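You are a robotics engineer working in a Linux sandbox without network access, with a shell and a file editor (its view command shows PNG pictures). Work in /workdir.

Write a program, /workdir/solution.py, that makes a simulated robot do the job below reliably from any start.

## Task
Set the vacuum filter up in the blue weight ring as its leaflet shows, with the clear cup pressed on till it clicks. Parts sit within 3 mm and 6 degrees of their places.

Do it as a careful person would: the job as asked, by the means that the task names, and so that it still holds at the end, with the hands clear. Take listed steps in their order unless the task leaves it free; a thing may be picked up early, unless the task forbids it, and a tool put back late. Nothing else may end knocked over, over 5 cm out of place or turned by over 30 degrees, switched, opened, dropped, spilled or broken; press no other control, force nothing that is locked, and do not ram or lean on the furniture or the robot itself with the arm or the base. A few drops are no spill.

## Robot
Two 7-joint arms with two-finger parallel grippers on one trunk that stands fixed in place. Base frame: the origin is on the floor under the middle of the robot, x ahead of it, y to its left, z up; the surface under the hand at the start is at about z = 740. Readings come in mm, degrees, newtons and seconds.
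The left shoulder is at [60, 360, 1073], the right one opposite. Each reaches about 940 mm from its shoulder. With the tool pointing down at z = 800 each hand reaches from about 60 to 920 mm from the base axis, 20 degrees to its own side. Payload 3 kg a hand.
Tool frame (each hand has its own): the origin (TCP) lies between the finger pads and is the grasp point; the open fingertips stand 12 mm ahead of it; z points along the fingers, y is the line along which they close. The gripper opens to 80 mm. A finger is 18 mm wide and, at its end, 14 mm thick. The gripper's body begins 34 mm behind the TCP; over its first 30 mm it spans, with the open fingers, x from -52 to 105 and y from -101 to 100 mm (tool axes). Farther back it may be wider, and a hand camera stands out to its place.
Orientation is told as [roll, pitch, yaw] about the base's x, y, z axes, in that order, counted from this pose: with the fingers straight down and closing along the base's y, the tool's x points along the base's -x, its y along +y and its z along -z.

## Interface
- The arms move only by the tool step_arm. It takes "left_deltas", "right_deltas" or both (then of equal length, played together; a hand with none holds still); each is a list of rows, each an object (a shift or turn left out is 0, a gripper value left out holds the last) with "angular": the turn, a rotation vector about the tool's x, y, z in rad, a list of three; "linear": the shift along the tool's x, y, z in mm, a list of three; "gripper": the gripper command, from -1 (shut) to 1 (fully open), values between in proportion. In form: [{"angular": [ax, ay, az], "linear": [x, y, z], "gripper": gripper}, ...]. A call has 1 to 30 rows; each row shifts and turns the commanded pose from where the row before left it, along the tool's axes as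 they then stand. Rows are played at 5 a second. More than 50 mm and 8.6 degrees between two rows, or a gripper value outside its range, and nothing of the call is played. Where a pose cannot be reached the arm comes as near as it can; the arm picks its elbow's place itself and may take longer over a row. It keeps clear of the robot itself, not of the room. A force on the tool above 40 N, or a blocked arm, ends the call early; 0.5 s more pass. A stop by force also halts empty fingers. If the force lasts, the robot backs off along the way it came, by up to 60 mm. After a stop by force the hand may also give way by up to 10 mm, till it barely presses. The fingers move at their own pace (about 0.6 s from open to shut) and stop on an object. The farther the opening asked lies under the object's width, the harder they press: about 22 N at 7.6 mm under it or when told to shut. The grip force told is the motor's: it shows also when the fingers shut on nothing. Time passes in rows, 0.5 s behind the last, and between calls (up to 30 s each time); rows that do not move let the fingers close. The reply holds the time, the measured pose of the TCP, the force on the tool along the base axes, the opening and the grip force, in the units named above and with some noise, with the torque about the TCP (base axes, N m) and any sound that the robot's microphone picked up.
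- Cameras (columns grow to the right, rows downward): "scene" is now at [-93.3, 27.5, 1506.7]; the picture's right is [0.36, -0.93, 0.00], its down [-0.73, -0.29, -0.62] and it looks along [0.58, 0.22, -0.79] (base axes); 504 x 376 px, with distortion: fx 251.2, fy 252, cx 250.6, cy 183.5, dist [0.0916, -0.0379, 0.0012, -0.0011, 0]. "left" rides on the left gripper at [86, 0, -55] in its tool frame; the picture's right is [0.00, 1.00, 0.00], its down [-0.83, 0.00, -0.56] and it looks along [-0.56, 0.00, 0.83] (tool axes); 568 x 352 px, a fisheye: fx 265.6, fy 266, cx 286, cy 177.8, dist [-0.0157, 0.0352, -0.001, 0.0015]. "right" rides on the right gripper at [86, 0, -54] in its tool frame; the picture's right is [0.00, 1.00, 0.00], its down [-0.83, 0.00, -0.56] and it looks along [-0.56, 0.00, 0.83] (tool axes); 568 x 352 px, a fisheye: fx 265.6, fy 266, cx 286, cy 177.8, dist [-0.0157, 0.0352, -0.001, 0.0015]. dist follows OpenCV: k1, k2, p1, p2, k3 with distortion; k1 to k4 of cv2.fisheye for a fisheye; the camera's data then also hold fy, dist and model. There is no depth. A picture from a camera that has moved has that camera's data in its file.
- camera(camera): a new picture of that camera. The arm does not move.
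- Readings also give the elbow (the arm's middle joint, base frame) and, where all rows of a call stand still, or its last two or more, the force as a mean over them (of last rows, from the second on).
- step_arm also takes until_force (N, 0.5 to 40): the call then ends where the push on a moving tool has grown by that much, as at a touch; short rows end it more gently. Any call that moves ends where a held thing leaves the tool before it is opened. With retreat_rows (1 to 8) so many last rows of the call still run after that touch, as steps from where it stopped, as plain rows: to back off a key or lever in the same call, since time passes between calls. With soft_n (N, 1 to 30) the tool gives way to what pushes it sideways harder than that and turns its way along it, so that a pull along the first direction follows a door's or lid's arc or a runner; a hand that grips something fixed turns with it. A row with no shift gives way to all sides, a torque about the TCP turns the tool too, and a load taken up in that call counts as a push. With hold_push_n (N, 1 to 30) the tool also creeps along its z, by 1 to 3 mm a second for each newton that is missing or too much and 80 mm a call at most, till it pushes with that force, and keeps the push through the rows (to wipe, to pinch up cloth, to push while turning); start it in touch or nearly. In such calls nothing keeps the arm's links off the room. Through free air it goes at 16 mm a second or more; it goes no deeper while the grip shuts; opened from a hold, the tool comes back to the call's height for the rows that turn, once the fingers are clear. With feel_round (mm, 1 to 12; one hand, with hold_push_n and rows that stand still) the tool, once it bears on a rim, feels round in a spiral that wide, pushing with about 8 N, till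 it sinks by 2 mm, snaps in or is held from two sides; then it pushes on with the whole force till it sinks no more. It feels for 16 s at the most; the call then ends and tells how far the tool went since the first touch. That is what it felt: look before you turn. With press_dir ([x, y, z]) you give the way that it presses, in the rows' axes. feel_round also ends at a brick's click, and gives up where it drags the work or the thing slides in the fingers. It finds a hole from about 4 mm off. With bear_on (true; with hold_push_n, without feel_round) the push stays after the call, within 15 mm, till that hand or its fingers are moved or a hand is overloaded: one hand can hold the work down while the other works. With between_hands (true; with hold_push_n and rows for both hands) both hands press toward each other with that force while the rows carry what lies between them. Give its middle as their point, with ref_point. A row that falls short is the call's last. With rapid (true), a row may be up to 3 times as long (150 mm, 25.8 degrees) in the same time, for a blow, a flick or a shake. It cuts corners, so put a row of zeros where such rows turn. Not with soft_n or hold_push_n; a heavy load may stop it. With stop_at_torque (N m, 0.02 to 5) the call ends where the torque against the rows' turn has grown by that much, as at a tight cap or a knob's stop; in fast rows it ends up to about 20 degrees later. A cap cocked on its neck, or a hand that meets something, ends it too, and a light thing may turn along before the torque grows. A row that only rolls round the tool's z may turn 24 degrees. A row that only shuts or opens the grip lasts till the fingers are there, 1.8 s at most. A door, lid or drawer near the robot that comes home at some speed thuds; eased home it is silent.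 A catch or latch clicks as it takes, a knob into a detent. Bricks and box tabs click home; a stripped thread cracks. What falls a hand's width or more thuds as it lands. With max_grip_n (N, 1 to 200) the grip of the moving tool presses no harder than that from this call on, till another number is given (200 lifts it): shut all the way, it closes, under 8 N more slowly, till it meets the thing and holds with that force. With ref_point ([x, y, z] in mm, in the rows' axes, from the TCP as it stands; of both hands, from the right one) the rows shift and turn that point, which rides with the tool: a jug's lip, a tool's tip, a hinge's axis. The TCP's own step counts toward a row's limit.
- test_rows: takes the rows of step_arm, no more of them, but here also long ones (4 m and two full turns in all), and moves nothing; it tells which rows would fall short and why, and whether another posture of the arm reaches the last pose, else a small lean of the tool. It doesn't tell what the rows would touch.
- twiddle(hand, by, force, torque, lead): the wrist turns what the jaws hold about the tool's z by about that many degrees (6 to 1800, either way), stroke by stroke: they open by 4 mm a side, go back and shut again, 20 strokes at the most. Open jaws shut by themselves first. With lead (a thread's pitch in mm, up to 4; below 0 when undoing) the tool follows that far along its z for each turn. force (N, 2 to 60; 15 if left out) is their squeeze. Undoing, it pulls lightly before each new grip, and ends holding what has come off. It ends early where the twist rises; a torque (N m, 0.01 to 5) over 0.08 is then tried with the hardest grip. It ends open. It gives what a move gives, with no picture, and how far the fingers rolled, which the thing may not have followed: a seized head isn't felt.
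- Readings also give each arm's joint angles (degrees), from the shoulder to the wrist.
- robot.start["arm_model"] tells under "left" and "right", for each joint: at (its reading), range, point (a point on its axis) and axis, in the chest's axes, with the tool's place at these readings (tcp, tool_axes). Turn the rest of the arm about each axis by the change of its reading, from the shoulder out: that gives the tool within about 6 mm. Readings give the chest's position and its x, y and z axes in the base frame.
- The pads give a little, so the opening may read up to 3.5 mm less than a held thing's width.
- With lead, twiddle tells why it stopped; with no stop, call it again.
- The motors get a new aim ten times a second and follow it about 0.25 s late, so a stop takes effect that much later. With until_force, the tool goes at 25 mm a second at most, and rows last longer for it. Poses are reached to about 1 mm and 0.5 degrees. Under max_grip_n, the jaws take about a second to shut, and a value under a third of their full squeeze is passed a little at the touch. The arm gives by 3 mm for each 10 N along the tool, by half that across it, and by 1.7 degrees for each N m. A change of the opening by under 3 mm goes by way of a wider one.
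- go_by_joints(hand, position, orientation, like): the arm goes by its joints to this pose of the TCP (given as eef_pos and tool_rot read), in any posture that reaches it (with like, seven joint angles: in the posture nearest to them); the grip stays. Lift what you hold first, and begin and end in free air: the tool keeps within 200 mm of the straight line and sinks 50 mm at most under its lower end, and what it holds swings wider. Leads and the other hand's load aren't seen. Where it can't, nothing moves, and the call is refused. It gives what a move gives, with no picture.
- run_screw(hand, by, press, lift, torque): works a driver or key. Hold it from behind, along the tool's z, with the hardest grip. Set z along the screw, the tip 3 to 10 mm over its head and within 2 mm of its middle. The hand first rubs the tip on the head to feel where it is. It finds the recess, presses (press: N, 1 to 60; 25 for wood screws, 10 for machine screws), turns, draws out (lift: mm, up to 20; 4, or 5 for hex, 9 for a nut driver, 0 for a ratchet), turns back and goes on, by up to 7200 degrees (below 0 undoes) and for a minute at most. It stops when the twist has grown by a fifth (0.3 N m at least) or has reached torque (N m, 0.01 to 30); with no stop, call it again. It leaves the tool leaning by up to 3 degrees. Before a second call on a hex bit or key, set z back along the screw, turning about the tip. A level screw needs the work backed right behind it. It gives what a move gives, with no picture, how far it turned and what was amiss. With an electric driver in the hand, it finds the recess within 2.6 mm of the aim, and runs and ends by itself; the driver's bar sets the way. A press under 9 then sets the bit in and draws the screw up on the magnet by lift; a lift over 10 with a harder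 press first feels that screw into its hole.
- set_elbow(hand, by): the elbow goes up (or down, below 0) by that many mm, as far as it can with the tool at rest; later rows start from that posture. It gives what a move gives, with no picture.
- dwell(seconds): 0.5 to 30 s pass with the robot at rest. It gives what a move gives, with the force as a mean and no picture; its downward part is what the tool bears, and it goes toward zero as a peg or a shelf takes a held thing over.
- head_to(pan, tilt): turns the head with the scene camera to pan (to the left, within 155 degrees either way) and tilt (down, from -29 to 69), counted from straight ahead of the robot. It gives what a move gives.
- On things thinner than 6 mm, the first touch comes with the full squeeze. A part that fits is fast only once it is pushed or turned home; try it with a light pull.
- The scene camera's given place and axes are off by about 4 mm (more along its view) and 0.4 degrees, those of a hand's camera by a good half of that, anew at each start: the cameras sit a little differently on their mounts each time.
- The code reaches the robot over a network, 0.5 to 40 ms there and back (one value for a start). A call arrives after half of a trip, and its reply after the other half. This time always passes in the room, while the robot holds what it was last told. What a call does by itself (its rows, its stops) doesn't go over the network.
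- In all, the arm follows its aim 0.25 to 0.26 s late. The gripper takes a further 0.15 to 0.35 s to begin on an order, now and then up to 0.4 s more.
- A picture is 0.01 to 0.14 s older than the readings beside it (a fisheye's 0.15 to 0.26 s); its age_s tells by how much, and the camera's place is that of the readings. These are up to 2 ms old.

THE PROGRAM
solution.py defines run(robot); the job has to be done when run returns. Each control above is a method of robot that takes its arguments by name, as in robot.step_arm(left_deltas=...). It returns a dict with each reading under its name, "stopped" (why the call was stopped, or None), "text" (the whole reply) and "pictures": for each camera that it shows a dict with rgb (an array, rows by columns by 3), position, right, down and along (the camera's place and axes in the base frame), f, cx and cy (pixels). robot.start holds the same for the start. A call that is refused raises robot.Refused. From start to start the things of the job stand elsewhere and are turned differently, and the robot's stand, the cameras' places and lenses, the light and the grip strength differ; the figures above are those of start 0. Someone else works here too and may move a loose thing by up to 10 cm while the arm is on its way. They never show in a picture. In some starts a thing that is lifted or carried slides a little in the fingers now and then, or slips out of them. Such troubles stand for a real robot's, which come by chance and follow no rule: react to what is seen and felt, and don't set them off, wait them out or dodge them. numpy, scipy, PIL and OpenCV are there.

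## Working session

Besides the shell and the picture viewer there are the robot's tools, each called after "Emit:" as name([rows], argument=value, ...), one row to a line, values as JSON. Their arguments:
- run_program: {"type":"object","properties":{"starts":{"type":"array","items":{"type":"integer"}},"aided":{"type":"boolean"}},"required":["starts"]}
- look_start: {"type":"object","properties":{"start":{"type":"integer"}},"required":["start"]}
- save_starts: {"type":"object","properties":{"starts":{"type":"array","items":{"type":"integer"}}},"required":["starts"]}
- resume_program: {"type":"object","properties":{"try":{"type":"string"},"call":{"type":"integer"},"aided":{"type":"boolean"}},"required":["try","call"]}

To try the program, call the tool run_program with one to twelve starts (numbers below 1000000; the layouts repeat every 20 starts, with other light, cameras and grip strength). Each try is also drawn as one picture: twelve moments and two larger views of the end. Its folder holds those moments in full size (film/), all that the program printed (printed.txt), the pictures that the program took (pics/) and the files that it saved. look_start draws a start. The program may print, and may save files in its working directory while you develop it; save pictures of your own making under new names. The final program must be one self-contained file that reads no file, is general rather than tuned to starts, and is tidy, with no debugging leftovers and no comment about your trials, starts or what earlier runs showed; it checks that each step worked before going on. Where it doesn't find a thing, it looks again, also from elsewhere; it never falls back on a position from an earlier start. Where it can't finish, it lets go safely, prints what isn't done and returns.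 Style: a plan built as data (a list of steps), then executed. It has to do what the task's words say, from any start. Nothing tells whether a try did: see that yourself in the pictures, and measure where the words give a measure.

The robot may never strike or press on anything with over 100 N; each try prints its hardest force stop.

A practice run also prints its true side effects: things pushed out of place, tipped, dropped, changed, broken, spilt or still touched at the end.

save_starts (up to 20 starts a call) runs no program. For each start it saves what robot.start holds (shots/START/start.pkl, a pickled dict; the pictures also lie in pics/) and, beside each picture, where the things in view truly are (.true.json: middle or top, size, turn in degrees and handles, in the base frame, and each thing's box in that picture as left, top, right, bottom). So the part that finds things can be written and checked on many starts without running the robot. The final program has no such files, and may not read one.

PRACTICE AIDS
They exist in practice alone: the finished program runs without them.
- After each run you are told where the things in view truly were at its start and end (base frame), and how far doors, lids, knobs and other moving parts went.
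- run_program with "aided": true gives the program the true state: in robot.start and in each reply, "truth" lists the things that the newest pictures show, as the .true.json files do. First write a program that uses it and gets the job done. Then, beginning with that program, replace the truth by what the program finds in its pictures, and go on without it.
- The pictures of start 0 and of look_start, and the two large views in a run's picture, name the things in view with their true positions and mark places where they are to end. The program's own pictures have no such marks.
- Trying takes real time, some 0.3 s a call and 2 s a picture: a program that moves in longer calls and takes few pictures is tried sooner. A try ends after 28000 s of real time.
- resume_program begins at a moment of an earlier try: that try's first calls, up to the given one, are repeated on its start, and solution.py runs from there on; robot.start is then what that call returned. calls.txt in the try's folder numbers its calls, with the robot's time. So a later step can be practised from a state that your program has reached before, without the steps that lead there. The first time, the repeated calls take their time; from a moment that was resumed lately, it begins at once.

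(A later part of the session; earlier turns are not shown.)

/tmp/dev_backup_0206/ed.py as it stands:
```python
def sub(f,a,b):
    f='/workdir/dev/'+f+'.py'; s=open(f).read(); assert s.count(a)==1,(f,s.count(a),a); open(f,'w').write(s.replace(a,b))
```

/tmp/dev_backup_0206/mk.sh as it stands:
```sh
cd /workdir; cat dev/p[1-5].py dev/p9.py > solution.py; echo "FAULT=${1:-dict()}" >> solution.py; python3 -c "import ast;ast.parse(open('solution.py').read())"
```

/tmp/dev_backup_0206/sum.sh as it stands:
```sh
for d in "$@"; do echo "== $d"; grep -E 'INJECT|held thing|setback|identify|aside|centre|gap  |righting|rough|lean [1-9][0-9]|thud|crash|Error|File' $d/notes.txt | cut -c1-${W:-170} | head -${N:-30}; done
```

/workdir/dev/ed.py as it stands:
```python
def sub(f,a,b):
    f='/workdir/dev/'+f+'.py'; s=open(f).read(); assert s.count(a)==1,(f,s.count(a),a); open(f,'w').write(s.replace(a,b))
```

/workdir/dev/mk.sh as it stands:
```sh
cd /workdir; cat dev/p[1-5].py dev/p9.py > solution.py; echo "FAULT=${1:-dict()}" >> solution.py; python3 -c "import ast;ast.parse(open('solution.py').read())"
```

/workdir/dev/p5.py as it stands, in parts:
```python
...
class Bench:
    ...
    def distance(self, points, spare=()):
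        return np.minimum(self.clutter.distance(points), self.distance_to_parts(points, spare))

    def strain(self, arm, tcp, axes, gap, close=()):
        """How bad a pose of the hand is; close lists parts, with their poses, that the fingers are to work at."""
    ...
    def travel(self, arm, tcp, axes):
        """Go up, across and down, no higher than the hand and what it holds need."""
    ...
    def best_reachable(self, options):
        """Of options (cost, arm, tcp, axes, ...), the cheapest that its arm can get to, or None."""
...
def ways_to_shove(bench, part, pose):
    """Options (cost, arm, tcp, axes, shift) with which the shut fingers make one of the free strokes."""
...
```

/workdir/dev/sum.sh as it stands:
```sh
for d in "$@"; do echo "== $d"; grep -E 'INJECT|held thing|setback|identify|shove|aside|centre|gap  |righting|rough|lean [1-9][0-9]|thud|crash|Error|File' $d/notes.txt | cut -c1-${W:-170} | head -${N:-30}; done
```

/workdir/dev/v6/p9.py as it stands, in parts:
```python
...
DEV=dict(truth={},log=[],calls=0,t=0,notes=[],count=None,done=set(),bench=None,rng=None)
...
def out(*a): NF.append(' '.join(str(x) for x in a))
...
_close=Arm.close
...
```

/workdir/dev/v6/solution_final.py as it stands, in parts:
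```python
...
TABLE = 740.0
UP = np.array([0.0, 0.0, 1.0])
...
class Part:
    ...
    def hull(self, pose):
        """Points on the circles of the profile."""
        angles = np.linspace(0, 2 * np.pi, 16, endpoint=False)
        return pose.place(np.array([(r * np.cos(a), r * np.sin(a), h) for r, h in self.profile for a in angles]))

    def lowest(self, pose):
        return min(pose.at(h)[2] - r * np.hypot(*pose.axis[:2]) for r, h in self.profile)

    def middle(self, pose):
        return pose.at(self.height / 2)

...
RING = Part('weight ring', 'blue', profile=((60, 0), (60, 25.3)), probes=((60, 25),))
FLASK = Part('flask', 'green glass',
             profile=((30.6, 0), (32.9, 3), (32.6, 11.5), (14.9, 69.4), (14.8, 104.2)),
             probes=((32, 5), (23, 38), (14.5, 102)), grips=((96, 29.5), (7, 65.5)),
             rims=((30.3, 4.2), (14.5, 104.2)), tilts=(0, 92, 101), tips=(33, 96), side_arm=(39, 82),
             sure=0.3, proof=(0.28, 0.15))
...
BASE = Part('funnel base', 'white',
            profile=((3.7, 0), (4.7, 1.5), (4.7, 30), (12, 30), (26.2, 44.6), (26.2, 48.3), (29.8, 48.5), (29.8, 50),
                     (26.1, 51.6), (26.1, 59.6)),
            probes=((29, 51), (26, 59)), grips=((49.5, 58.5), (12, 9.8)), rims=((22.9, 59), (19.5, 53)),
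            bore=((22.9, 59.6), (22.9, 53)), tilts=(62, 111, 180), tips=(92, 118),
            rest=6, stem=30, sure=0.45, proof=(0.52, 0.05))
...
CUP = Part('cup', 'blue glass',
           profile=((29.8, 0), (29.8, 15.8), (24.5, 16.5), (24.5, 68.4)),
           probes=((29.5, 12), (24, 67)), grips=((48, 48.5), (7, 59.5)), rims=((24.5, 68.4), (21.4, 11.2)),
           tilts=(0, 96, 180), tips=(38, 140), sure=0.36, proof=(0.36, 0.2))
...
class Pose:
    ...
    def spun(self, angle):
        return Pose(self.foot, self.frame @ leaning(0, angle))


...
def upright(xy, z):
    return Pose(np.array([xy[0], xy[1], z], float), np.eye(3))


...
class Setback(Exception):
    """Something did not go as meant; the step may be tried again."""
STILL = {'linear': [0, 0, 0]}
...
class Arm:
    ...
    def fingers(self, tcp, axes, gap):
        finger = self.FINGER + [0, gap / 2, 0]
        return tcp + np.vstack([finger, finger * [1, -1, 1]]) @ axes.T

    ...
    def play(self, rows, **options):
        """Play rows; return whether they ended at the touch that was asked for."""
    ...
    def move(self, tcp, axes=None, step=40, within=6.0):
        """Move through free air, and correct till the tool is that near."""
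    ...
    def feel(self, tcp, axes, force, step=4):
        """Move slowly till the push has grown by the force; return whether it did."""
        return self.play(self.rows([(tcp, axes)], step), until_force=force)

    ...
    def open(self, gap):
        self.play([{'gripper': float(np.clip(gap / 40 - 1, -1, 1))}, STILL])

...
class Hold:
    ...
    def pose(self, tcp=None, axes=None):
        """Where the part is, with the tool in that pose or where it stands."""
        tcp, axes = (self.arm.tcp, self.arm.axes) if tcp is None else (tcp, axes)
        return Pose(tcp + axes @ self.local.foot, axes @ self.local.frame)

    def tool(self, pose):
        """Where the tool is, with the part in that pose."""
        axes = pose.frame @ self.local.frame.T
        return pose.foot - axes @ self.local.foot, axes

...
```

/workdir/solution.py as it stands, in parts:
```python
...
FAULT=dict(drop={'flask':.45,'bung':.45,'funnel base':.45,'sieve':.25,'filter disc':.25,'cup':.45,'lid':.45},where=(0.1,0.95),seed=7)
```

```bash
cd /workdir; N=30 W=200 sh dev/sum.sh runs/044_start149 runs/044_start140; cd dev; python3 - <<'E'
from ed import sub
sub('p9','''def note(tag''','''_set=set_in_place
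def set_in_place(bench,step):
    h=bench.hold; rng=DEV['rng']; part=h.part; arm=h.arm
    if ('lay',part) not in DEV['done']:
        DEV['done'].add(('lay',part))
        if rng.random()<FAULT.get('lay',{}).get(part.name,0):
            opts=[]; r=rng.uniform(60+.3*part.radius,62+part.radius) if rng.random()<.7 or part in(BASE,CUP,FLASK) else 55
            for a in rng.uniform(0,6.28,3):
                for z in range(30,120,10):
                    for spin in range(0,360,30):
                        t=h.tool(upright(bench.places[RING].foot[:2]+r*np.array([np.cos(a),np.sin(a)]),TABLE+z).spun(spin))
                        if bench.clutter.distance(part.hull(h.pose(*t))).min()>3: opts.append((bench.strain(arm,*t,h.opening)+z/3,arm,*t))
            o=bench.best_reachable(opts)
            if o:
                bench.travel(arm,o[2],o[3]); arm.open(h.width+14); arm.play([STILL]*3); out('   INJECT lay',part.name,h.pose().foot,'r %.0f'%r); arm.move(arm.tcp+70*UP); _close(arm)
                DEV['force']=part
                raise Setback('laid by the harness')
    _set(bench,step)
_choose=choose_hold
def choose_hold(bench,step):
    if DEV.pop('force',None) is step.part and FAULT.get('shove') and ways_to_shove(bench,step.part,bench.places[step.part]): return None
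    return _choose(bench,step)
def note(tag''')
E
cd ..; sh dev/mk.sh "dict(lay={'flask':.0,'bung':.5,'funnel base':.8,'sieve':.5,'filter disc':.5,'cup':.5,'lid':.5},shove=1,seed=1)"
```

```text
== runs/044_start149
  96 v17  grasp    bung        direct_holds left cost 5.8 [ -0.  10. -20.] lean 10 35.5
   INJECT drop bung [467.7, 207.5, 897.5] ['heard: thud']
   [call 115 t 153] [] the held thing left the tool [467.7, 207.5, 897.6] [382.6, -501.3, 1080.8]
 115 v19  setback              the left hand has lost what it held
 154 v27  identify bung        sup 0.91/310 foot [534.4 237.5 748.2] tilt 60.0 err [ 0.6  0.2 -0.1] ttilt 58 at [521.9 240.3] share 0.99
 155 v27  grasp    bung        righting_holds left cost 43.7 [  0. -10. -10.] lean 50 35.5
   INJECT drop funnel base [591.6, -60.8, 908.9] []
   [call 208 t 289] [] the held thing left the tool [591.6, -60.7, 908.8] [382.5, -501.1, 1080.8]
 208 v33  setback              the left hand has lost what it held
 247 v41  identify funnel base sup 0.79/815 foot [591.9 -60.2 746. ] tilt 0.0 err [-0.1 -0.2 -0.2] ttilt 0 at [593.6 -60.5] share 0.33
   INJECT drop sieve [533.5, -73.7, 924.3] ['heard: thud']
   [call 298 t 432] [] the held thing left the tool [379.5, 499.7, 1083.4] [533.5, -73.7, 924.3]
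 298 v47  setback              the right hand has lost what it held
 340 v55  identify sieve       sup 0.80/316 foot [537.6   0.5 740. ] tilt 0.0 err [-0.4 -0.5 -0.1] ttilt 0 at [538.5   1.3] share 0.99
 341 v55  grasp    sieve       direct_holds right cost 31.4 [ -0. -10.  50.] lean 10 43
 347 v56  setback              the right hand has met something
 389 v64  identify sieve       sup 0.81/317 foot [537.7   0.7 740. ] tilt 0.0 err [-0.3 -0.3 -0.1] ttilt 0 at [537.6   0.5] share 0.99
 393 v64  grasp    sieve       direct_holds left cost 31.9 [  0.  10. -70.] lean 10 43
== runs/044_start140
  89 v17  grasp    bung        direct_holds left cost 4.6 [ 0. 10.  0.] lean 10 35.5
   INJECT drop bung [432.2, 352.7, 896.8] ['heard: thud']
   [call 108 t 146] [] the held thing left the tool [432.2, 352.7, 896.7] [381.3, -498.8, 1081.4]
 108 v19  setback              the left hand has lost what it held
 147 v27  identify bung        sup 0.89/305 foot [430.6 353.1 740. ] tilt 0.0 err [-0.4  0.1  0.5] ttilt 0 at [432.1 352.7] share 0.99
 148 v27  grasp    bung        direct_holds left cost 4.6 [-0. 10. 20.] lean 10 35.5
   INJECT drop cup [536.5, 154.5, 967.4] []
   [call 279 t 388] [] the held thing left the tool [536.5, 154.5, 967.4] [379.8, -499.6, 1078.9]
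 279 v45  setback              the left hand has lost what it held
 305 v50  identify cup         sup 0.28/291 foot [506.6 156.5 808.4] tilt 180.0 err [-238.4   48.5    6.2] ttilt 96 at [508.8 154.7] share 0.29
 330 v56  identify cup         sup 0.55/1062 foot [778.5 102.2 771.5] tilt 96.0 err [-0.1 -0.5 -0.1] ttilt 96 at [721.5 109.5] share 0.95
 331 v56  grasp    cup         righting_holds left cost 11.2 [  0. -16.  -9.] lean 80 48.5
 345 v58  aside    cup         [678.4 223.7 793.4] tilt 10 [ -0.  70. -80.] 15.243140031600868
 376 v64  identify cup         sup 0.68/954 foot [678.4 224.3 740. ] tilt 0.0 err [-0.6 -0.7  0.2] ttilt 0 at [680.8 225.6] share 0.86
   INJECT drop lid [365.8, 198.6, 838.5] []
   [call 427 t 641] [] the held thing left the tool [379.3, 500.0, 1077.3] [365.8, 198.6, 838.5]
 427 v70  setback              the right hand has lost what it held
 467 v78  identify lid         sup 0.98/446 foot [369.6 205.3 740. ] tilt 0.0 err [-0.4  0.3  0.6] ttilt 0 at [370.6 205.9] share 1.00
```

Emit:
run_program(starts=[150,151,152,155], aided=true)

```text
start 150: the program ran to its end; ended at 896 s after 554 calls; force stops 0; side effects: none; picture: runs/045_start150/film.png
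truly, at the start (base frame, mm): flask weight ring middle [570.0, -49.0, 753.0], turned 89.0 degrees; side-arm flask middle [476.0, 161.0, 792.0], turned -50.0 degrees; rubber bung middle [367.0, 144.0, 751.0], turned -139.0 degrees; funnel base middle [538.0, -215.0, 776.0], turned -105.0 degrees; sieve plate middle [462.0, -196.0, 792.0], turned -105.0 degrees; filter disc middle [390.0, -176.0, 793.0], turned -105.0 degrees; funnel lid middle [360.0, -37.0, 753.0], turned -128.0 degrees; funnel cup middle [320.0, 246.0, 774.0], turned -95.0 degrees; slotted rotor middle [574.0, 280.0, 782.0], turned -90.0 degrees; pump vane middle [522.0, 280.0, 771.0], turned -90.0 degrees; pump vane middle [475.0, 280.0, 771.0], turned -90.0 degrees; rotor stand middle [500.0, 280.0, 753.0], turned -90.0 degrees; exhaust poppet middle [426.0, 280.0, 757.0], turned -90.0 degrees; shipping label middle [515.0, -450.0, 815.0], turned -90.0 degrees; vacuum filter leaflet middle [810.0, -69.0, 873.0], turned -92.0 degrees; label feeder middle [541.0, -450.0, 777.0], turned -90.0 degrees
truly, at the end (base frame, mm): flask weight ring middle [570.0, -49.0, 753.0], turned 89.0 degrees; side-arm flask middle [572.0, -51.0, 800.0], turned -60.0 degrees; rubber bung middle [571.0, -49.0, 849.0], turned -158.0 degrees; funnel base middle [571.0, -48.0, 861.0], turned 69.0 degrees; sieve plate middle [571.0, -48.0, 886.0], turned -95.0 degrees; filter disc middle [571.0, -49.0, 891.0], turned -171.0 degrees; funnel lid middle [571.0, -49.0, 956.0], turned -138.0 degrees; funnel cup middle [571.0, -48.0, 916.0], turned -105.0 degrees; shipping label middle [515.0, -450.0, 815.0], turned -90.0 degrees; heads jar middle [390.0, -485.0, 761.0], turned -90.0 degrees; inlet strainer middle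 [330.0, 490.0, 752.0], turned -90.0 degrees; brass thumb nut middle [395.0, 515.0, 748.0], turned -90.0 degrees; main jar middle [390.0, -405.0, 761.0], turned -90.0 degrees; brass thumb nut middle [395.0, 455.0, 748.0], turned -90.0 degrees; exhaust cap middle [330.0, 410.0, 755.0], turned -90.0 degrees; cold pack middle [305.0, -440.0, 751.0], turned -90.0 degrees
truly, parts that move: brown carton left wall turns from 90 (shut) to 0 (open) degrees: 2 at the start, 2 to 2 on the way, 2 at the end; brown carton left bottom flap turns from 90 (shut) to 0 (open) degrees: 0 at the start, 0 to 0 on the way, 0 at the end
Setback: laid by the harness
Setback: laid by the harness
The vacuum filter is set up.

start 151: the program ran to its end; ended at 579 s after 390 calls; force stops 0; side effects: none; picture: runs/045_start151/film.png
truly, at the start (base frame, mm): flask weight ring middle [408.0, 112.0, 753.0], turned -57.0 degrees; side-arm flask middle [375.0, -57.0, 792.0], turned -52.0 degrees; rubber bung middle [402.0, 264.0, 751.0], turned -93.0 degrees; funnel base middle [532.0, -175.0, 776.0], turned -80.0 degrees; sieve plate middle [456.0, -188.0, 792.0], turned -80.0 degrees; filter disc middle [382.0, -201.0, 793.0], turned -80.0 degrees; funnel lid middle [569.0, 127.0, 753.0], turned -116.0 degrees; funnel cup middle [552.0, -79.0, 774.0], turned 45.0 degrees; slotted rotor middle [574.0, 330.0, 782.0], turned -90.0 degrees; pump vane middle [522.0, 330.0, 771.0], turned -90.0 degrees; pump vane middle [475.0, 330.0, 771.0], turned -90.0 degrees; rotor stand middle [500.0, 330.0, 753.0], turned -90.0 degrees; pump block middle [490.0, 520.0, 775.0], turned -90.0 degrees; vacuum filter leaflet middle [767.0, 7.0, 873.0], turned -95.0 degrees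; rotary vane stage leaflet middle [778.0, 520.0, 873.0], turned -90.0 degrees; exhaust poppet middle [426.0, 330.0, 757.0], turned -90.0 degrees
truly, at the end (base frame, mm): flask weight ring middle [408.0, 112.0, 753.0], turned -57.0 degrees; side-arm flask middle [409.0, 110.0, 800.0], turned -41.0 degrees; rubber bung middle [408.0, 112.0, 849.0], turned -76.0 degrees; funnel base middle [408.0, 111.0, 861.0], turned -60.0 degrees; filter disc middle [409.0, 112.0, 891.0], turned -80.0 degrees; funnel lid middle [408.0, 112.0, 956.0], turned -126.0 degrees; funnel cup middle [408.0, 111.0, 916.0], turned -79.0 degrees; shipping label middle [515.0, -400.0, 815.0], turned -90.0 degrees; heads jar middle [390.0, -435.0, 761.0], turned -90.0 degrees; exhaust cap middle [330.0, 460.0, 755.0], turned -90.0 degrees; brass thumb nut middle [395.0, 505.0, 748.0], turned -90.0 degrees; inlet strainer middle [330.0, 540.0, 752.0], turned -90.0 degrees; drive coupling middle [395.0, 440.0, 750.0], turned -90.0 degrees; brass thumb nut middle [395.0, 565.0, 748.0], turned -90.0 degrees; brown carton left wall middle [415.0, -595.0, 748.0], turned to 2.0 degrees (shut 90.0, open 0.0); pump block middle [490.0, 520.0, 775.0], turned -90.0 degrees
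truly, parts that move: brown carton left wall turns from 90 (shut) to 0 (open) degrees: 2 at the start, 2 to 2 on the way, 2 at the end; brown carton left bottom flap turns from 90 (shut) to 0 (open) degrees: 0 at the start, 0 to 0 on the way, 0 at the end; brown carton front bottom flap turns from 90 (shut) to 0 (open) degrees: 0 at the start, 0 to 0 on the way, 0 at the end
Setback: laid by the harness
The vacuum filter is set up.

start 152: the program ran to its end; ended at 691 s after 470 calls; force stops 0; side effects: none; picture: runs/045_start152/film.png
truly, at the start (base frame, mm): flask weight ring middle [522.0, 8.0, 753.0], turned 6.0 degrees; side-arm flask middle [579.0, 244.0, 792.0], turned 79.0 degrees; rubber bung middle [364.0, 50.0, 751.0], turned -91.0 degrees; funnel base middle [612.0, -135.0, 776.0], turned -87.0 degrees; sieve plate middle [534.0, -139.0, 792.0], turned -87.0 degrees; filter disc middle [459.0, -143.0, 793.0], turned -87.0 degrees; funnel lid middle [355.0, -21.0, 753.0], turned -147.0 degrees; funnel cup middle [429.0, 146.0, 774.0], turned 94.0 degrees; pump vane middle [572.0, 330.0, 771.0], turned -90.0 degrees; pump vane middle [525.0, 330.0, 771.0], turned -90.0 degrees; slotted rotor middle [624.0, 330.0, 782.0], turned -90.0 degrees; exhaust poppet middle [476.0, 330.0, 757.0], turned -90.0 degrees; rotor stand middle [550.0, 330.0, 753.0], turned -90.0 degrees; funnel stand middle [534.0, -139.0, 765.0], turned -87.0 degrees; shipping label middle [565.0, -400.0, 815.0], turned -90.0 degrees; tails jar middle [470.0, -275.0, 761.0], turned -90.0 degrees
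truly, at the end (base frame, mm): flask weight ring middle [522.0, 8.0, 753.0], turned 6.0 degrees; side-arm flask middle [523.0, 10.0, 800.0], turned 69.0 degrees; rubber bung middle [522.0, 8.0, 849.0], turned -175.0 degrees; funnel base middle [522.0, 8.0, 861.0], turned -57.0 degrees; filter disc middle [522.0, 9.0, 891.0], turned -78.0 degrees; funnel lid middle [522.0, 8.0, 956.0], turned -136.0 degrees; funnel cup middle [522.0, 8.0, 916.0], turned 94.0 degrees; exhaust cap middle [380.0, 460.0, 755.0], turned -90.0 degrees; heads jar middle [440.0, -435.0, 761.0], turned -90.0 degrees; inlet strainer middle [380.0, 540.0, 752.0], turned -90.0 degrees; shipping label middle [565.0, -400.0, 815.0], turned -90.0 degrees; brass thumb nut middle [445.0, 505.0, 748.0], turned -90.0 degrees; drive coupling middle [445.0, 440.0, 750.0], turned -90.0 degrees; brown carton left bottom flap middle [378.0, -595.0, 748.0], turned to 0.0 degrees (shut 90.0, open 0.0); brass thumb nut middle [445.0, 565.0, 748.0], turned -90.0 degrees; cold pack middle [355.0, -390.0, 751.0], turned -90.0 degrees
truly, parts that move: brown carton left bottom flap turns from 90 (shut) to 0 (open) degrees: 0 at the start, 0 to 0 on the way, 0 at the end; brown carton left wall turns from 90 (shut) to 0 (open) degrees: 2 at the start, 2 to 2 on the way, 2 at the end; brown carton front bottom flap turns from 90 (shut) to 0 (open) degrees: 0 at the start, 0 to 0 on the way, 0 at the end
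Setback: laid by the harness
Setback: laid by the harness
The vacuum filter is set up.

start 155: the program ran to its end; ended at 715 s after 467 calls; force stops 0; side effects: none; picture: runs/045_start155/film.png
truly, at the start (base frame, mm): flask weight ring middle [372.0, 24.0, 753.0], turned 88.0 degrees; side-arm flask middle [537.0, 244.0, 792.0], turned -87.0 degrees; rubber bung middle [607.0, -58.0, 751.0], turned -176.0 degrees; funnel base middle [510.0, -132.0, 776.0], turned -91.0 degrees; sieve plate middle [432.0, -130.0, 792.0], turned -91.0 degrees; filter disc middle [357.0, -129.0, 793.0], turned -91.0 degrees; funnel lid middle [399.0, 145.0, 753.0], turned 48.0 degrees; funnel cup middle [524.0, 36.0, 774.0], turned -22.0 degrees; shipping label middle [515.0, -350.0, 815.0], turned -90.0 degrees; tails jar middle [420.0, -225.0, 761.0], turned -90.0 degrees; label feeder middle [541.0, -350.0, 777.0], turned -90.0 degrees; funnel stand middle [432.0, -130.0, 765.0], turned -91.0 degrees; main jar middle [390.0, -305.0, 761.0], turned -90.0 degrees; vacuum filter leaflet middle [787.0, 100.0, 873.0], turned -93.0 degrees; heads jar middle [390.0, -385.0, 761.0], turned -90.0 degrees; slotted rotor middle [574.0, 380.0, 782.0], turned -90.0 degrees
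truly, at the end (base frame, mm): flask weight ring middle [372.0, 24.0, 753.0], turned 88.0 degrees; side-arm flask middle [372.0, 22.0, 800.0], turned -107.0 degrees; rubber bung middle [372.0, 24.0, 849.0], turned -145.0 degrees; funnel base middle [373.0, 24.0, 861.0], turned -111.0 degrees; filter disc middle [373.0, 24.0, 891.0], turned -82.0 degrees; funnel lid middle [373.0, 24.0, 956.0], turned 58.0 degrees; funnel cup middle [373.0, 24.0, 916.0], turned -112.0 degrees; drive coupling middle [395.0, 490.0, 750.0], turned -90.0 degrees; shipping label middle [515.0, -350.0, 815.0], turned -90.0 degrees; brown carton left wall middle [415.0, -545.0, 748.0], turned to 2.0 degrees (shut 90.0, open 0.0); brass thumb nut middle [395.0, 555.0, 748.0], turned -90.0 degrees; brown carton left bottom flap middle [328.0, -545.0, 748.0], turned to 0.0 degrees (shut 90.0, open 0.0); heads jar middle [390.0, -385.0, 761.0], turned -90.0 degrees; exhaust poppet middle [426.0, 380.0, 757.0], turned -90.0 degrees; pump vane middle [475.0, 380.0, 771.0], turned -90.0 degrees; brown carton middle [415.0, -575.0, 742.0], turned -90.0 degrees
truly, parts that move: brown carton left wall turns from 90 (shut) to 0 (open) degrees: 2 at the start, 2 to 2 on the way, 2 at the end; brown carton left bottom flap turns from 90 (shut) to 0 (open) degrees: 0 at the start, 0 to 0 on the way, 0 at the end; brown carton front bottom flap turns from 90 (shut) to 0 (open) degrees: 0 at the start, 0 to 0 on the way, 0 at the end; brown carton left top flap turns from 90 (shut) to 0 (open) degrees: 0 at the start, 0 to 0 on the way, 0 at the end; brown carton front top flap turns from 90 (shut) to 0 (open) degrees: 0 at the start, 0 to 0 on the way, 0 at the end
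Setback: laid by the harness
Setback: laid by the harness
The vacuum filter is set up.
```

```bash
cd /workdir; N=40 W=200 sh dev/sum.sh runs/045_start*; sed -n '338,360p' runs/044_start149/calls.txt | cut -c1-200; grep -n ' 34[0-9] v' runs/044_start149/notes.txt
```

```text
== runs/045_start150
   INJECT lay funnel base [561.9  19.8 770.3] r 70
 143 v23  setback              laid by the harness
 182 v31  identify funnel base sup 0.85/713 foot [627.1  62.4 800.8] tilt 179.7 err [ 0.  -0.4  1. ] ttilt 180 at [619.7  60.5] share 0.76
 186 v31  shove    funnel base cost 29 left [655.9  12.7 785.2] [   0.    0. -150.] [-40.   69.3  -0. ]
 225 v37  identify funnel base sup 0.77/721 foot [604.1 102.1 799.6] tilt 180.0 err [ 0.1  0.1 -0.2] ttilt 180 at [599.5 104.4] share 0.69
 229 v37  grasp    funnel base righting_holds right cost 80.0 [ -0. -40. -20.] lean 140 9.8
 248 v39  aside    funnel base [428.2 112.  771.1] tilt 90 [  0.  50. 160.] 81.89505386169614
 280 v45  identify funnel base sup 0.62/768 foot [420.  121.6 743.5] tilt 62.0 err [0.1 0.  0.5] ttilt 62 at [458.3 105.3] share 0.64
 284 v45  grasp    funnel base direct_holds left cost 4.8 [  0.  32. -24.] lean 30 58.5
   INJECT lay filter disc [ 584.7 -129.1  810.2] r 81
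 374 v55  setback              laid by the harness
 418 v63  identify filter disc sup 0.89/223 foot [ 586.  -129.7  742.2] tilt 8.6 err [-0.2 -0.3  2.2] ttilt 0 at [ 586.4 -129.4] share 0.41
 419 v63  shove    filter disc cost 124 right [ 621.4 -113.5  755.7] [  0. -20. 120.] [-34.6 -20.   -0. ]
 460 v69  identify filter disc sup 0.86/225 foot [ 554.3 -148.6  742.7] tilt 8.9 err [ 0.4 -0.2  2.7] ttilt 0 at [ 553.7 -146.8] share 0.59
== runs/045_start151
  89 v17  grasp    bung        direct_holds left cost 9.1 [ -0.  10. -90.] lean 10 35.5
   INJECT lay cup [388.5  26.7 770.6] r 87
 235 v35  setback              laid by the harness
 274 v43  identify cup         sup 0.62/1077 foot [522.8 -90.4 771.5] tilt 96.0 err [-0.1 -0.3 -0.1] ttilt 96 at [ 482.1 -119.1] share 0.95
 278 v43  shove    cup         cost 27 right [ 469.6 -163.7  793.2] [ 0. 20. 60.] [40.  69.3 -0. ]
 319 v49  identify cup         sup 0.56/1094 foot [557.3 -35.2 771.5] tilt 96.0 err [0.6 0.6 0.9] ttilt 96 at [548.4 -39.5] share 0.93
 320 v49  grasp    cup         direct_holds left cost 16.0 [  0. -36.  32.] lean 60 48.5
 361 v55  grasp    lid         direct_holds left cost 10.0 [ -0.  20. -20.] lean 20 15
== runs/045_start152
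   INJECT lay bung [587.1  11.  780.2] r 67
 121 v19  setback              laid by the harness
 163 v27  identify bung        sup 0.83/264 foot [585.   11.2 750.1] tilt 66.5 err [-0.5  0.3 -0.3] ttilt 66 at [598.5   8.6] share 0.67
 167 v27  shove    bung        cost 78 left [586.7  43.2 779.6] [ 0. 40. 30.] [ 20.  -34.6  -0. ]
 210 v33  identify bung        sup 0.84/262 foot [585.3  11.  750.3] tilt 65.4 err [-0.3  0.   0.1] ttilt 65 at [600.5  10.7] share 0.68
 214 v33  grasp    bung        direct_holds right cost 16.7 [  0. -20. 174.] lean 40 35.5
   INJECT lay funnel base [527.5  79.3 771.2] r 71
 272 v39  setback              laid by the harness
 312 v47  identify funnel base sup 0.84/731 foot [527.6  79.6 739.7] tilt 0.3 err [-0.5  0.6 -0.5] ttilt 0 at [527.4  79.7] share 0.34
 313 v47  grasp    funnel base direct_holds right cost 11.8 [ 0. 20. 50.] lean 20 58.5
== runs/045_start155
   INJECT lay funnel base [443.1  -8.4 769.1] r 78
 145 v23  setback              laid by the harness
 188 v31  identify funnel base sup 0.76/743 foot [442.9  -8.2 740.1] tilt 0.1 err [-0.1 -0.3 -0.1] ttilt 0 at [443.6  -8. ] share 0.13
 192 v31  grasp    funnel base direct_holds left cost 13.5 [ -0.  20. -70.] lean 20 58.5
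   INJECT lay cup [456.7  -5.9 769.9] r 89
 313 v45  setback              laid by the harness
 358 v53  identify cup         sup 0.82/723 foot [456.8  -6.  740. ] tilt 0.0 err [-0.2  0.   0.2] ttilt 0 at [459.1  -5.2] share 0.51
 362 v53  shove    cup         cost 71 right [401.3 -42.8 789.5] [  0. -20. 120.] [69.3 40.  -0. ]
 409 v59  identify cup         sup 0.81/980 foot [489.3  20.  740. ] tilt 0.0 err [0.3 0.  0.2] ttilt 0 at [488.6  21.5] share 0.82
338 477.6 s camera
339 477.9 s test_rows
340 479.3 s step_arm
341 485.8 s step_arm
342 486.6 s step_arm
343 487.7 s step_arm
344 488.8 s dwell
345 488.8 s camera
346 493.8 s test_rows
347 495.0 s step_arm
348 499.9 s step_arm
349 501.4 s step_arm
350 502.6 s dwell
351 502.6 s camera
352 505.4 s step_arm
353 506.3 s step_arm
354 507.2 s step_arm
355 508.8 s step_arm
356 509.7 s step_arm
357 509.9 s test_rows
358 511.6 s step_arm
359 513.2 s step_arm
360 514.3 s dwell
94: 340 v55  identify sieve       sup 0.80/316 foot [537.6   0.5 740. ] tilt 0.0 err [-0.4 -0.5 -0.1] ttilt 0 at [538.5   1.3] share 0.99
95: 341 v55  grasp    sieve       direct_holds right cost 31.4 [ -0. -10.  50.] lean 10 43
96: 343 v55  sag                  right -1 False [540.    2.9 929. ]
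97: 346 v56  look     sieve       sup 0.80/145 foot [538.2   1.3 740. ] tilt 0.0 err [ 0.2  0.3 -0.1] ttilt 0
98: 347 v56  setback              the right hand has met something
```

```bash
cd /workdir; cat > solution.py <<'E'
def run(robot):
    print(robot.start.get('stopped')); print({k:v for k,v in robot.start.items() if k.startswith('right') or k.startswith('left_e') or k.startswith('left_f') or k.startswith('left_w')})
    for c in ('scene','right','left'): robot.camera(camera=c)
E
grep -n -B3 -A12 ' shove ' runs/045_start152/notes.txt | cut -c1-150 | head -20; sed -n '168,186p' runs/045_start152/calls.txt
```

```text
36- 155 v25  sag                  right 25 False [603.  -31.2 881.1]
37- 161 v26  sag                  right -1 False [597.3  48.6 905. ]
38- 163 v27  identify bung        sup 0.83/264 foot [585.   11.2 750.1] tilt 66.5 err [-0.5  0.3 -0.3] ttilt 66 at [598.5   8.6] share 0.67
39: 167 v27  shove    bung        cost 78 left [586.7  43.2 779.6] [ 0. 40. 30.] [ 20.  -34.6  -0. ]
40- 169 v27  sag                  left -1 False [ 589.4   44.7 1077.5]
41- 183 v27  sag                  left -2 False [ 582.2   -2.8 1076.9]
42- 188 v28  sag                  left 3 False [ 594.2  -57.4 1010. ]
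43- 192 v29  sag                  left 2 False [ 637.9    8.9 1009.6]
44- 196 v30  sag                  left -1 False [ 560.9   13.4 1010. ]
45- 202 v31  sag                  left -1 False [604.   50.5 889.6]
46- 208 v32  sag                  left 9 False [597.7 -30.  906.1]
47- 210 v33  identify bung        sup 0.84/262 foot [585.3  11.  750.3] tilt 65.4 err [-0.3  0.   0.1] ttilt 65 at [600.5  10.7] share 0.68
48- 214 v33  grasp    bung        direct_holds right cost 16.7 [  0. -20. 174.] lean 40 35.5
49- 215 v33  sag                  right 2 False [ 601.8    8.5 1081.9]
50- 218 v34  look     bung        sup 0.89/125 foot [585.7  10.8 748.2] tilt 60.0 err [-0.4 -0.2 -1.1] ttilt 65
51- 221 v35  look     bung        sup 0.83/105 foot [586.2  10.7 748.2] tilt 60.0 err [ 0.1 -0.3 -1.1] ttilt 65
168 247.8 s step_arm
169 251.9 s step_arm
170 254.0 s step_arm
171 257.6 s step_arm
172 258.7 s step_arm
173 259.8 s step_arm
174 261.0 s step_arm
175 262.3 s step_arm
176 263.4 s step_arm
177 265.4 s step_arm
178 265.4 s test_rows
179 267.5 s step_arm
180 271.7 s step_arm
181 273.4 s step_arm
182 273.6 s test_rows
183 278.0 s step_arm
184 279.3 s step_arm
185 280.4 s dwell
186 280.5 s camera
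```

Emit:
resume_program(try="044_start149", call=352)

```text
start 149: the program ran to its end; ended at 505 s after 3 calls; force stops 0; side effects: none; picture: runs/046_start149/film.png
truly, at the start (base frame, mm): flask weight ring middle [570.0, 90.0, 753.0], turned -101.0 degrees; side-arm flask middle [731.0, 106.0, 792.0], turned -130.0 degrees; rubber bung middle [384.0, 271.0, 751.0], turned 166.0 degrees; funnel base middle [591.0, -61.0, 776.0], turned -61.0 degrees; sieve plate middle [523.0, -98.0, 792.0], turned -61.0 degrees; filter disc middle [457.0, -134.0, 793.0], turned -61.0 degrees; funnel lid middle [474.0, 259.0, 753.0], turned 150.0 degrees; funnel cup middle [441.0, 146.0, 774.0], turned -54.0 degrees; funnel stand middle [523.0, -98.0, 765.0], turned -61.0 degrees; exhaust poppet middle [526.0, 380.0, 757.0], turned -90.0 degrees; pump vane middle [575.0, 380.0, 771.0], turned -90.0 degrees; exhaust cap middle [430.0, 510.0, 755.0], turned -90.0 degrees; tails jar middle [520.0, -225.0, 761.0], turned -90.0 degrees; drive coupling middle [495.0, 490.0, 750.0], turned -90.0 degrees; pump vane middle [622.0, 380.0, 771.0], turned -90.0 degrees; rotor stand middle [600.0, 380.0, 753.0], turned -90.0 degrees
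truly, at the end (base frame, mm): flask weight ring middle [570.0, 90.0, 753.0], turned -101.0 degrees; side-arm flask middle [569.0, 89.0, 800.0], turned -130.0 degrees; rubber bung middle [571.0, 90.0, 849.0], turned 49.0 degrees; funnel base middle [571.0, 90.0, 861.0], turned -61.0 degrees; sieve plate middle [538.0, 1.0, 742.0], turned 85.0 degrees; filter disc middle [457.0, -135.0, 793.0], turned -61.0 degrees; funnel lid middle [472.0, 261.0, 753.0], turned 153.0 degrees; funnel cup middle [441.0, 146.0, 774.0], turned -54.0 degrees; funnel stand middle [523.0, -98.0, 765.0], turned -61.0 degrees; tails jar middle [520.0, -225.0, 761.0], turned -90.0 degrees; main jar middle [490.0, -305.0, 761.0], turned -90.0 degrees; exhaust cap middle [430.0, 510.0, 755.0], turned -90.0 degrees; inlet strainer middle [430.0, 590.0, 752.0], turned -90.0 degrees; drive coupling middle [495.0, 490.0, 750.0], turned -90.0 degrees; brass thumb nut middle [495.0, 555.0, 748.0], turned -90.0 degrees; shipping label middle [615.0, -350.0, 815.0], turned -90.0 degrees
truly, parts that move: brown carton left bottom flap turns from 90 (shut) to 0 (open) degrees: 0 at the start, 0 to 0 on the way, 0 at the end; brown carton front bottom flap turns from 90 (shut) to 0 (open) degrees: 0 at the start, 0 to 0 on the way, 0 at the end; brown carton left wall turns from 90 (shut) to 0 (open) degrees: 2 at the start, 2 to 2 on the way, 2 at the end
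stopped in row 9 (right hand): the force on the tool changed by as much as was asked; the commanded pose now lies on the row's line, as far along as the tool got
{'left_eef_pos': [379.3, 499.7, 1083.4], 'left_ft_force': [-0.2, 1.2, 0.3], 'left_wrist_torque': [-0.02, 0.02, 0.02], 'left_finger_gap': 79.7, 'left_elbow': [-100.2, 527.3, 1302.2], 'right_eef_pos': [539.6, 2.3, 771.7], 'right_tool_rot': [-0.3, -10.0, 49.8], 'right_ft_force': [-1.0, -0.4, 1.9], 'right_wrist_torque': [-0.08, -0.06, -0.02], 'right_finger_gap': 79.9, 'right_grip_force': 0.0, 'right_joint angles': [32.5, 35.9, 4.1, 121.0, -1.1, 13.4, -13.1], 'right_elbow': [271.9, -221.6, 1279.6], "right joints allow a turn about the tool's z of": [170.0, -240.0]}
```

```bash
cd /workdir/dev; python3 - <<'E'
from ed import sub
sub('p5','''def take(bench, hold, pose):
''','''def open_for(bench, hold, tcp, axes, widest):
    """Open the fingers as far as they will have room in that pose."""
    roomy = [gap for gap in np.linspace(hold.least_opening, widest, 4)
             if bench.distance(hold.arm.fingers(tcp, axes, gap), [hold.part]).min() > 6]
    hold.arm.open(max(roomy, default=hold.least_opening))


def take(bench, hold, pose):
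''')
sub('p5','''    bench.travel(arm, tcp + (clear + 45) * UP, axes)
''','''    open_for(bench, hold, tcp + clear * UP, axes, 80)
    bench.travel(arm, tcp + (clear + 45) * UP, axes)
''')
sub('p5','''    cramped = bench.distance(arm.fingers(tcp, axes, hold.opening), [part]).min() < 6
    arm.open(hold.least_opening if cramped else hold.opening)
''','''    open_for(bench, hold, tcp, axes, hold.opening)
''')
sub('p5','''    arm.feel(tcp + shift, axes, 4)
''','''    arm.feel(tcp + shift, axes, 4)
    note('shove', part, None, 'went', arm.tcp - tcp, bench.link.readings[arm.side + '_ft_force'])
''')
sub('p5','''    middle, top = hull.mean(0), hull[:, 2].max()
    levels = [z for z in (part.lowest(pose) + 1.3, middle[2] - 3, middle[2] + 10) if part.lowest(pose) + 1 < z < top - 2]
''','''    middle, bottom, top = hull.mean(0), hull[:, 2].min(), hull[:, 2].max()
    levels = [z for z in (bottom + 1.3, middle[2] - 3, middle[2] + 10) if bottom + 1 < z < top - 2]
''')
E
cd ..; sh dev/mk.sh "dict(lay={'flask':.3,'bung':.5,'funnel base':.3,'sieve':.6,'filter disc':.6,'cup':.2,'lid':.6},seed=2)"
```

```text
(no output)
```

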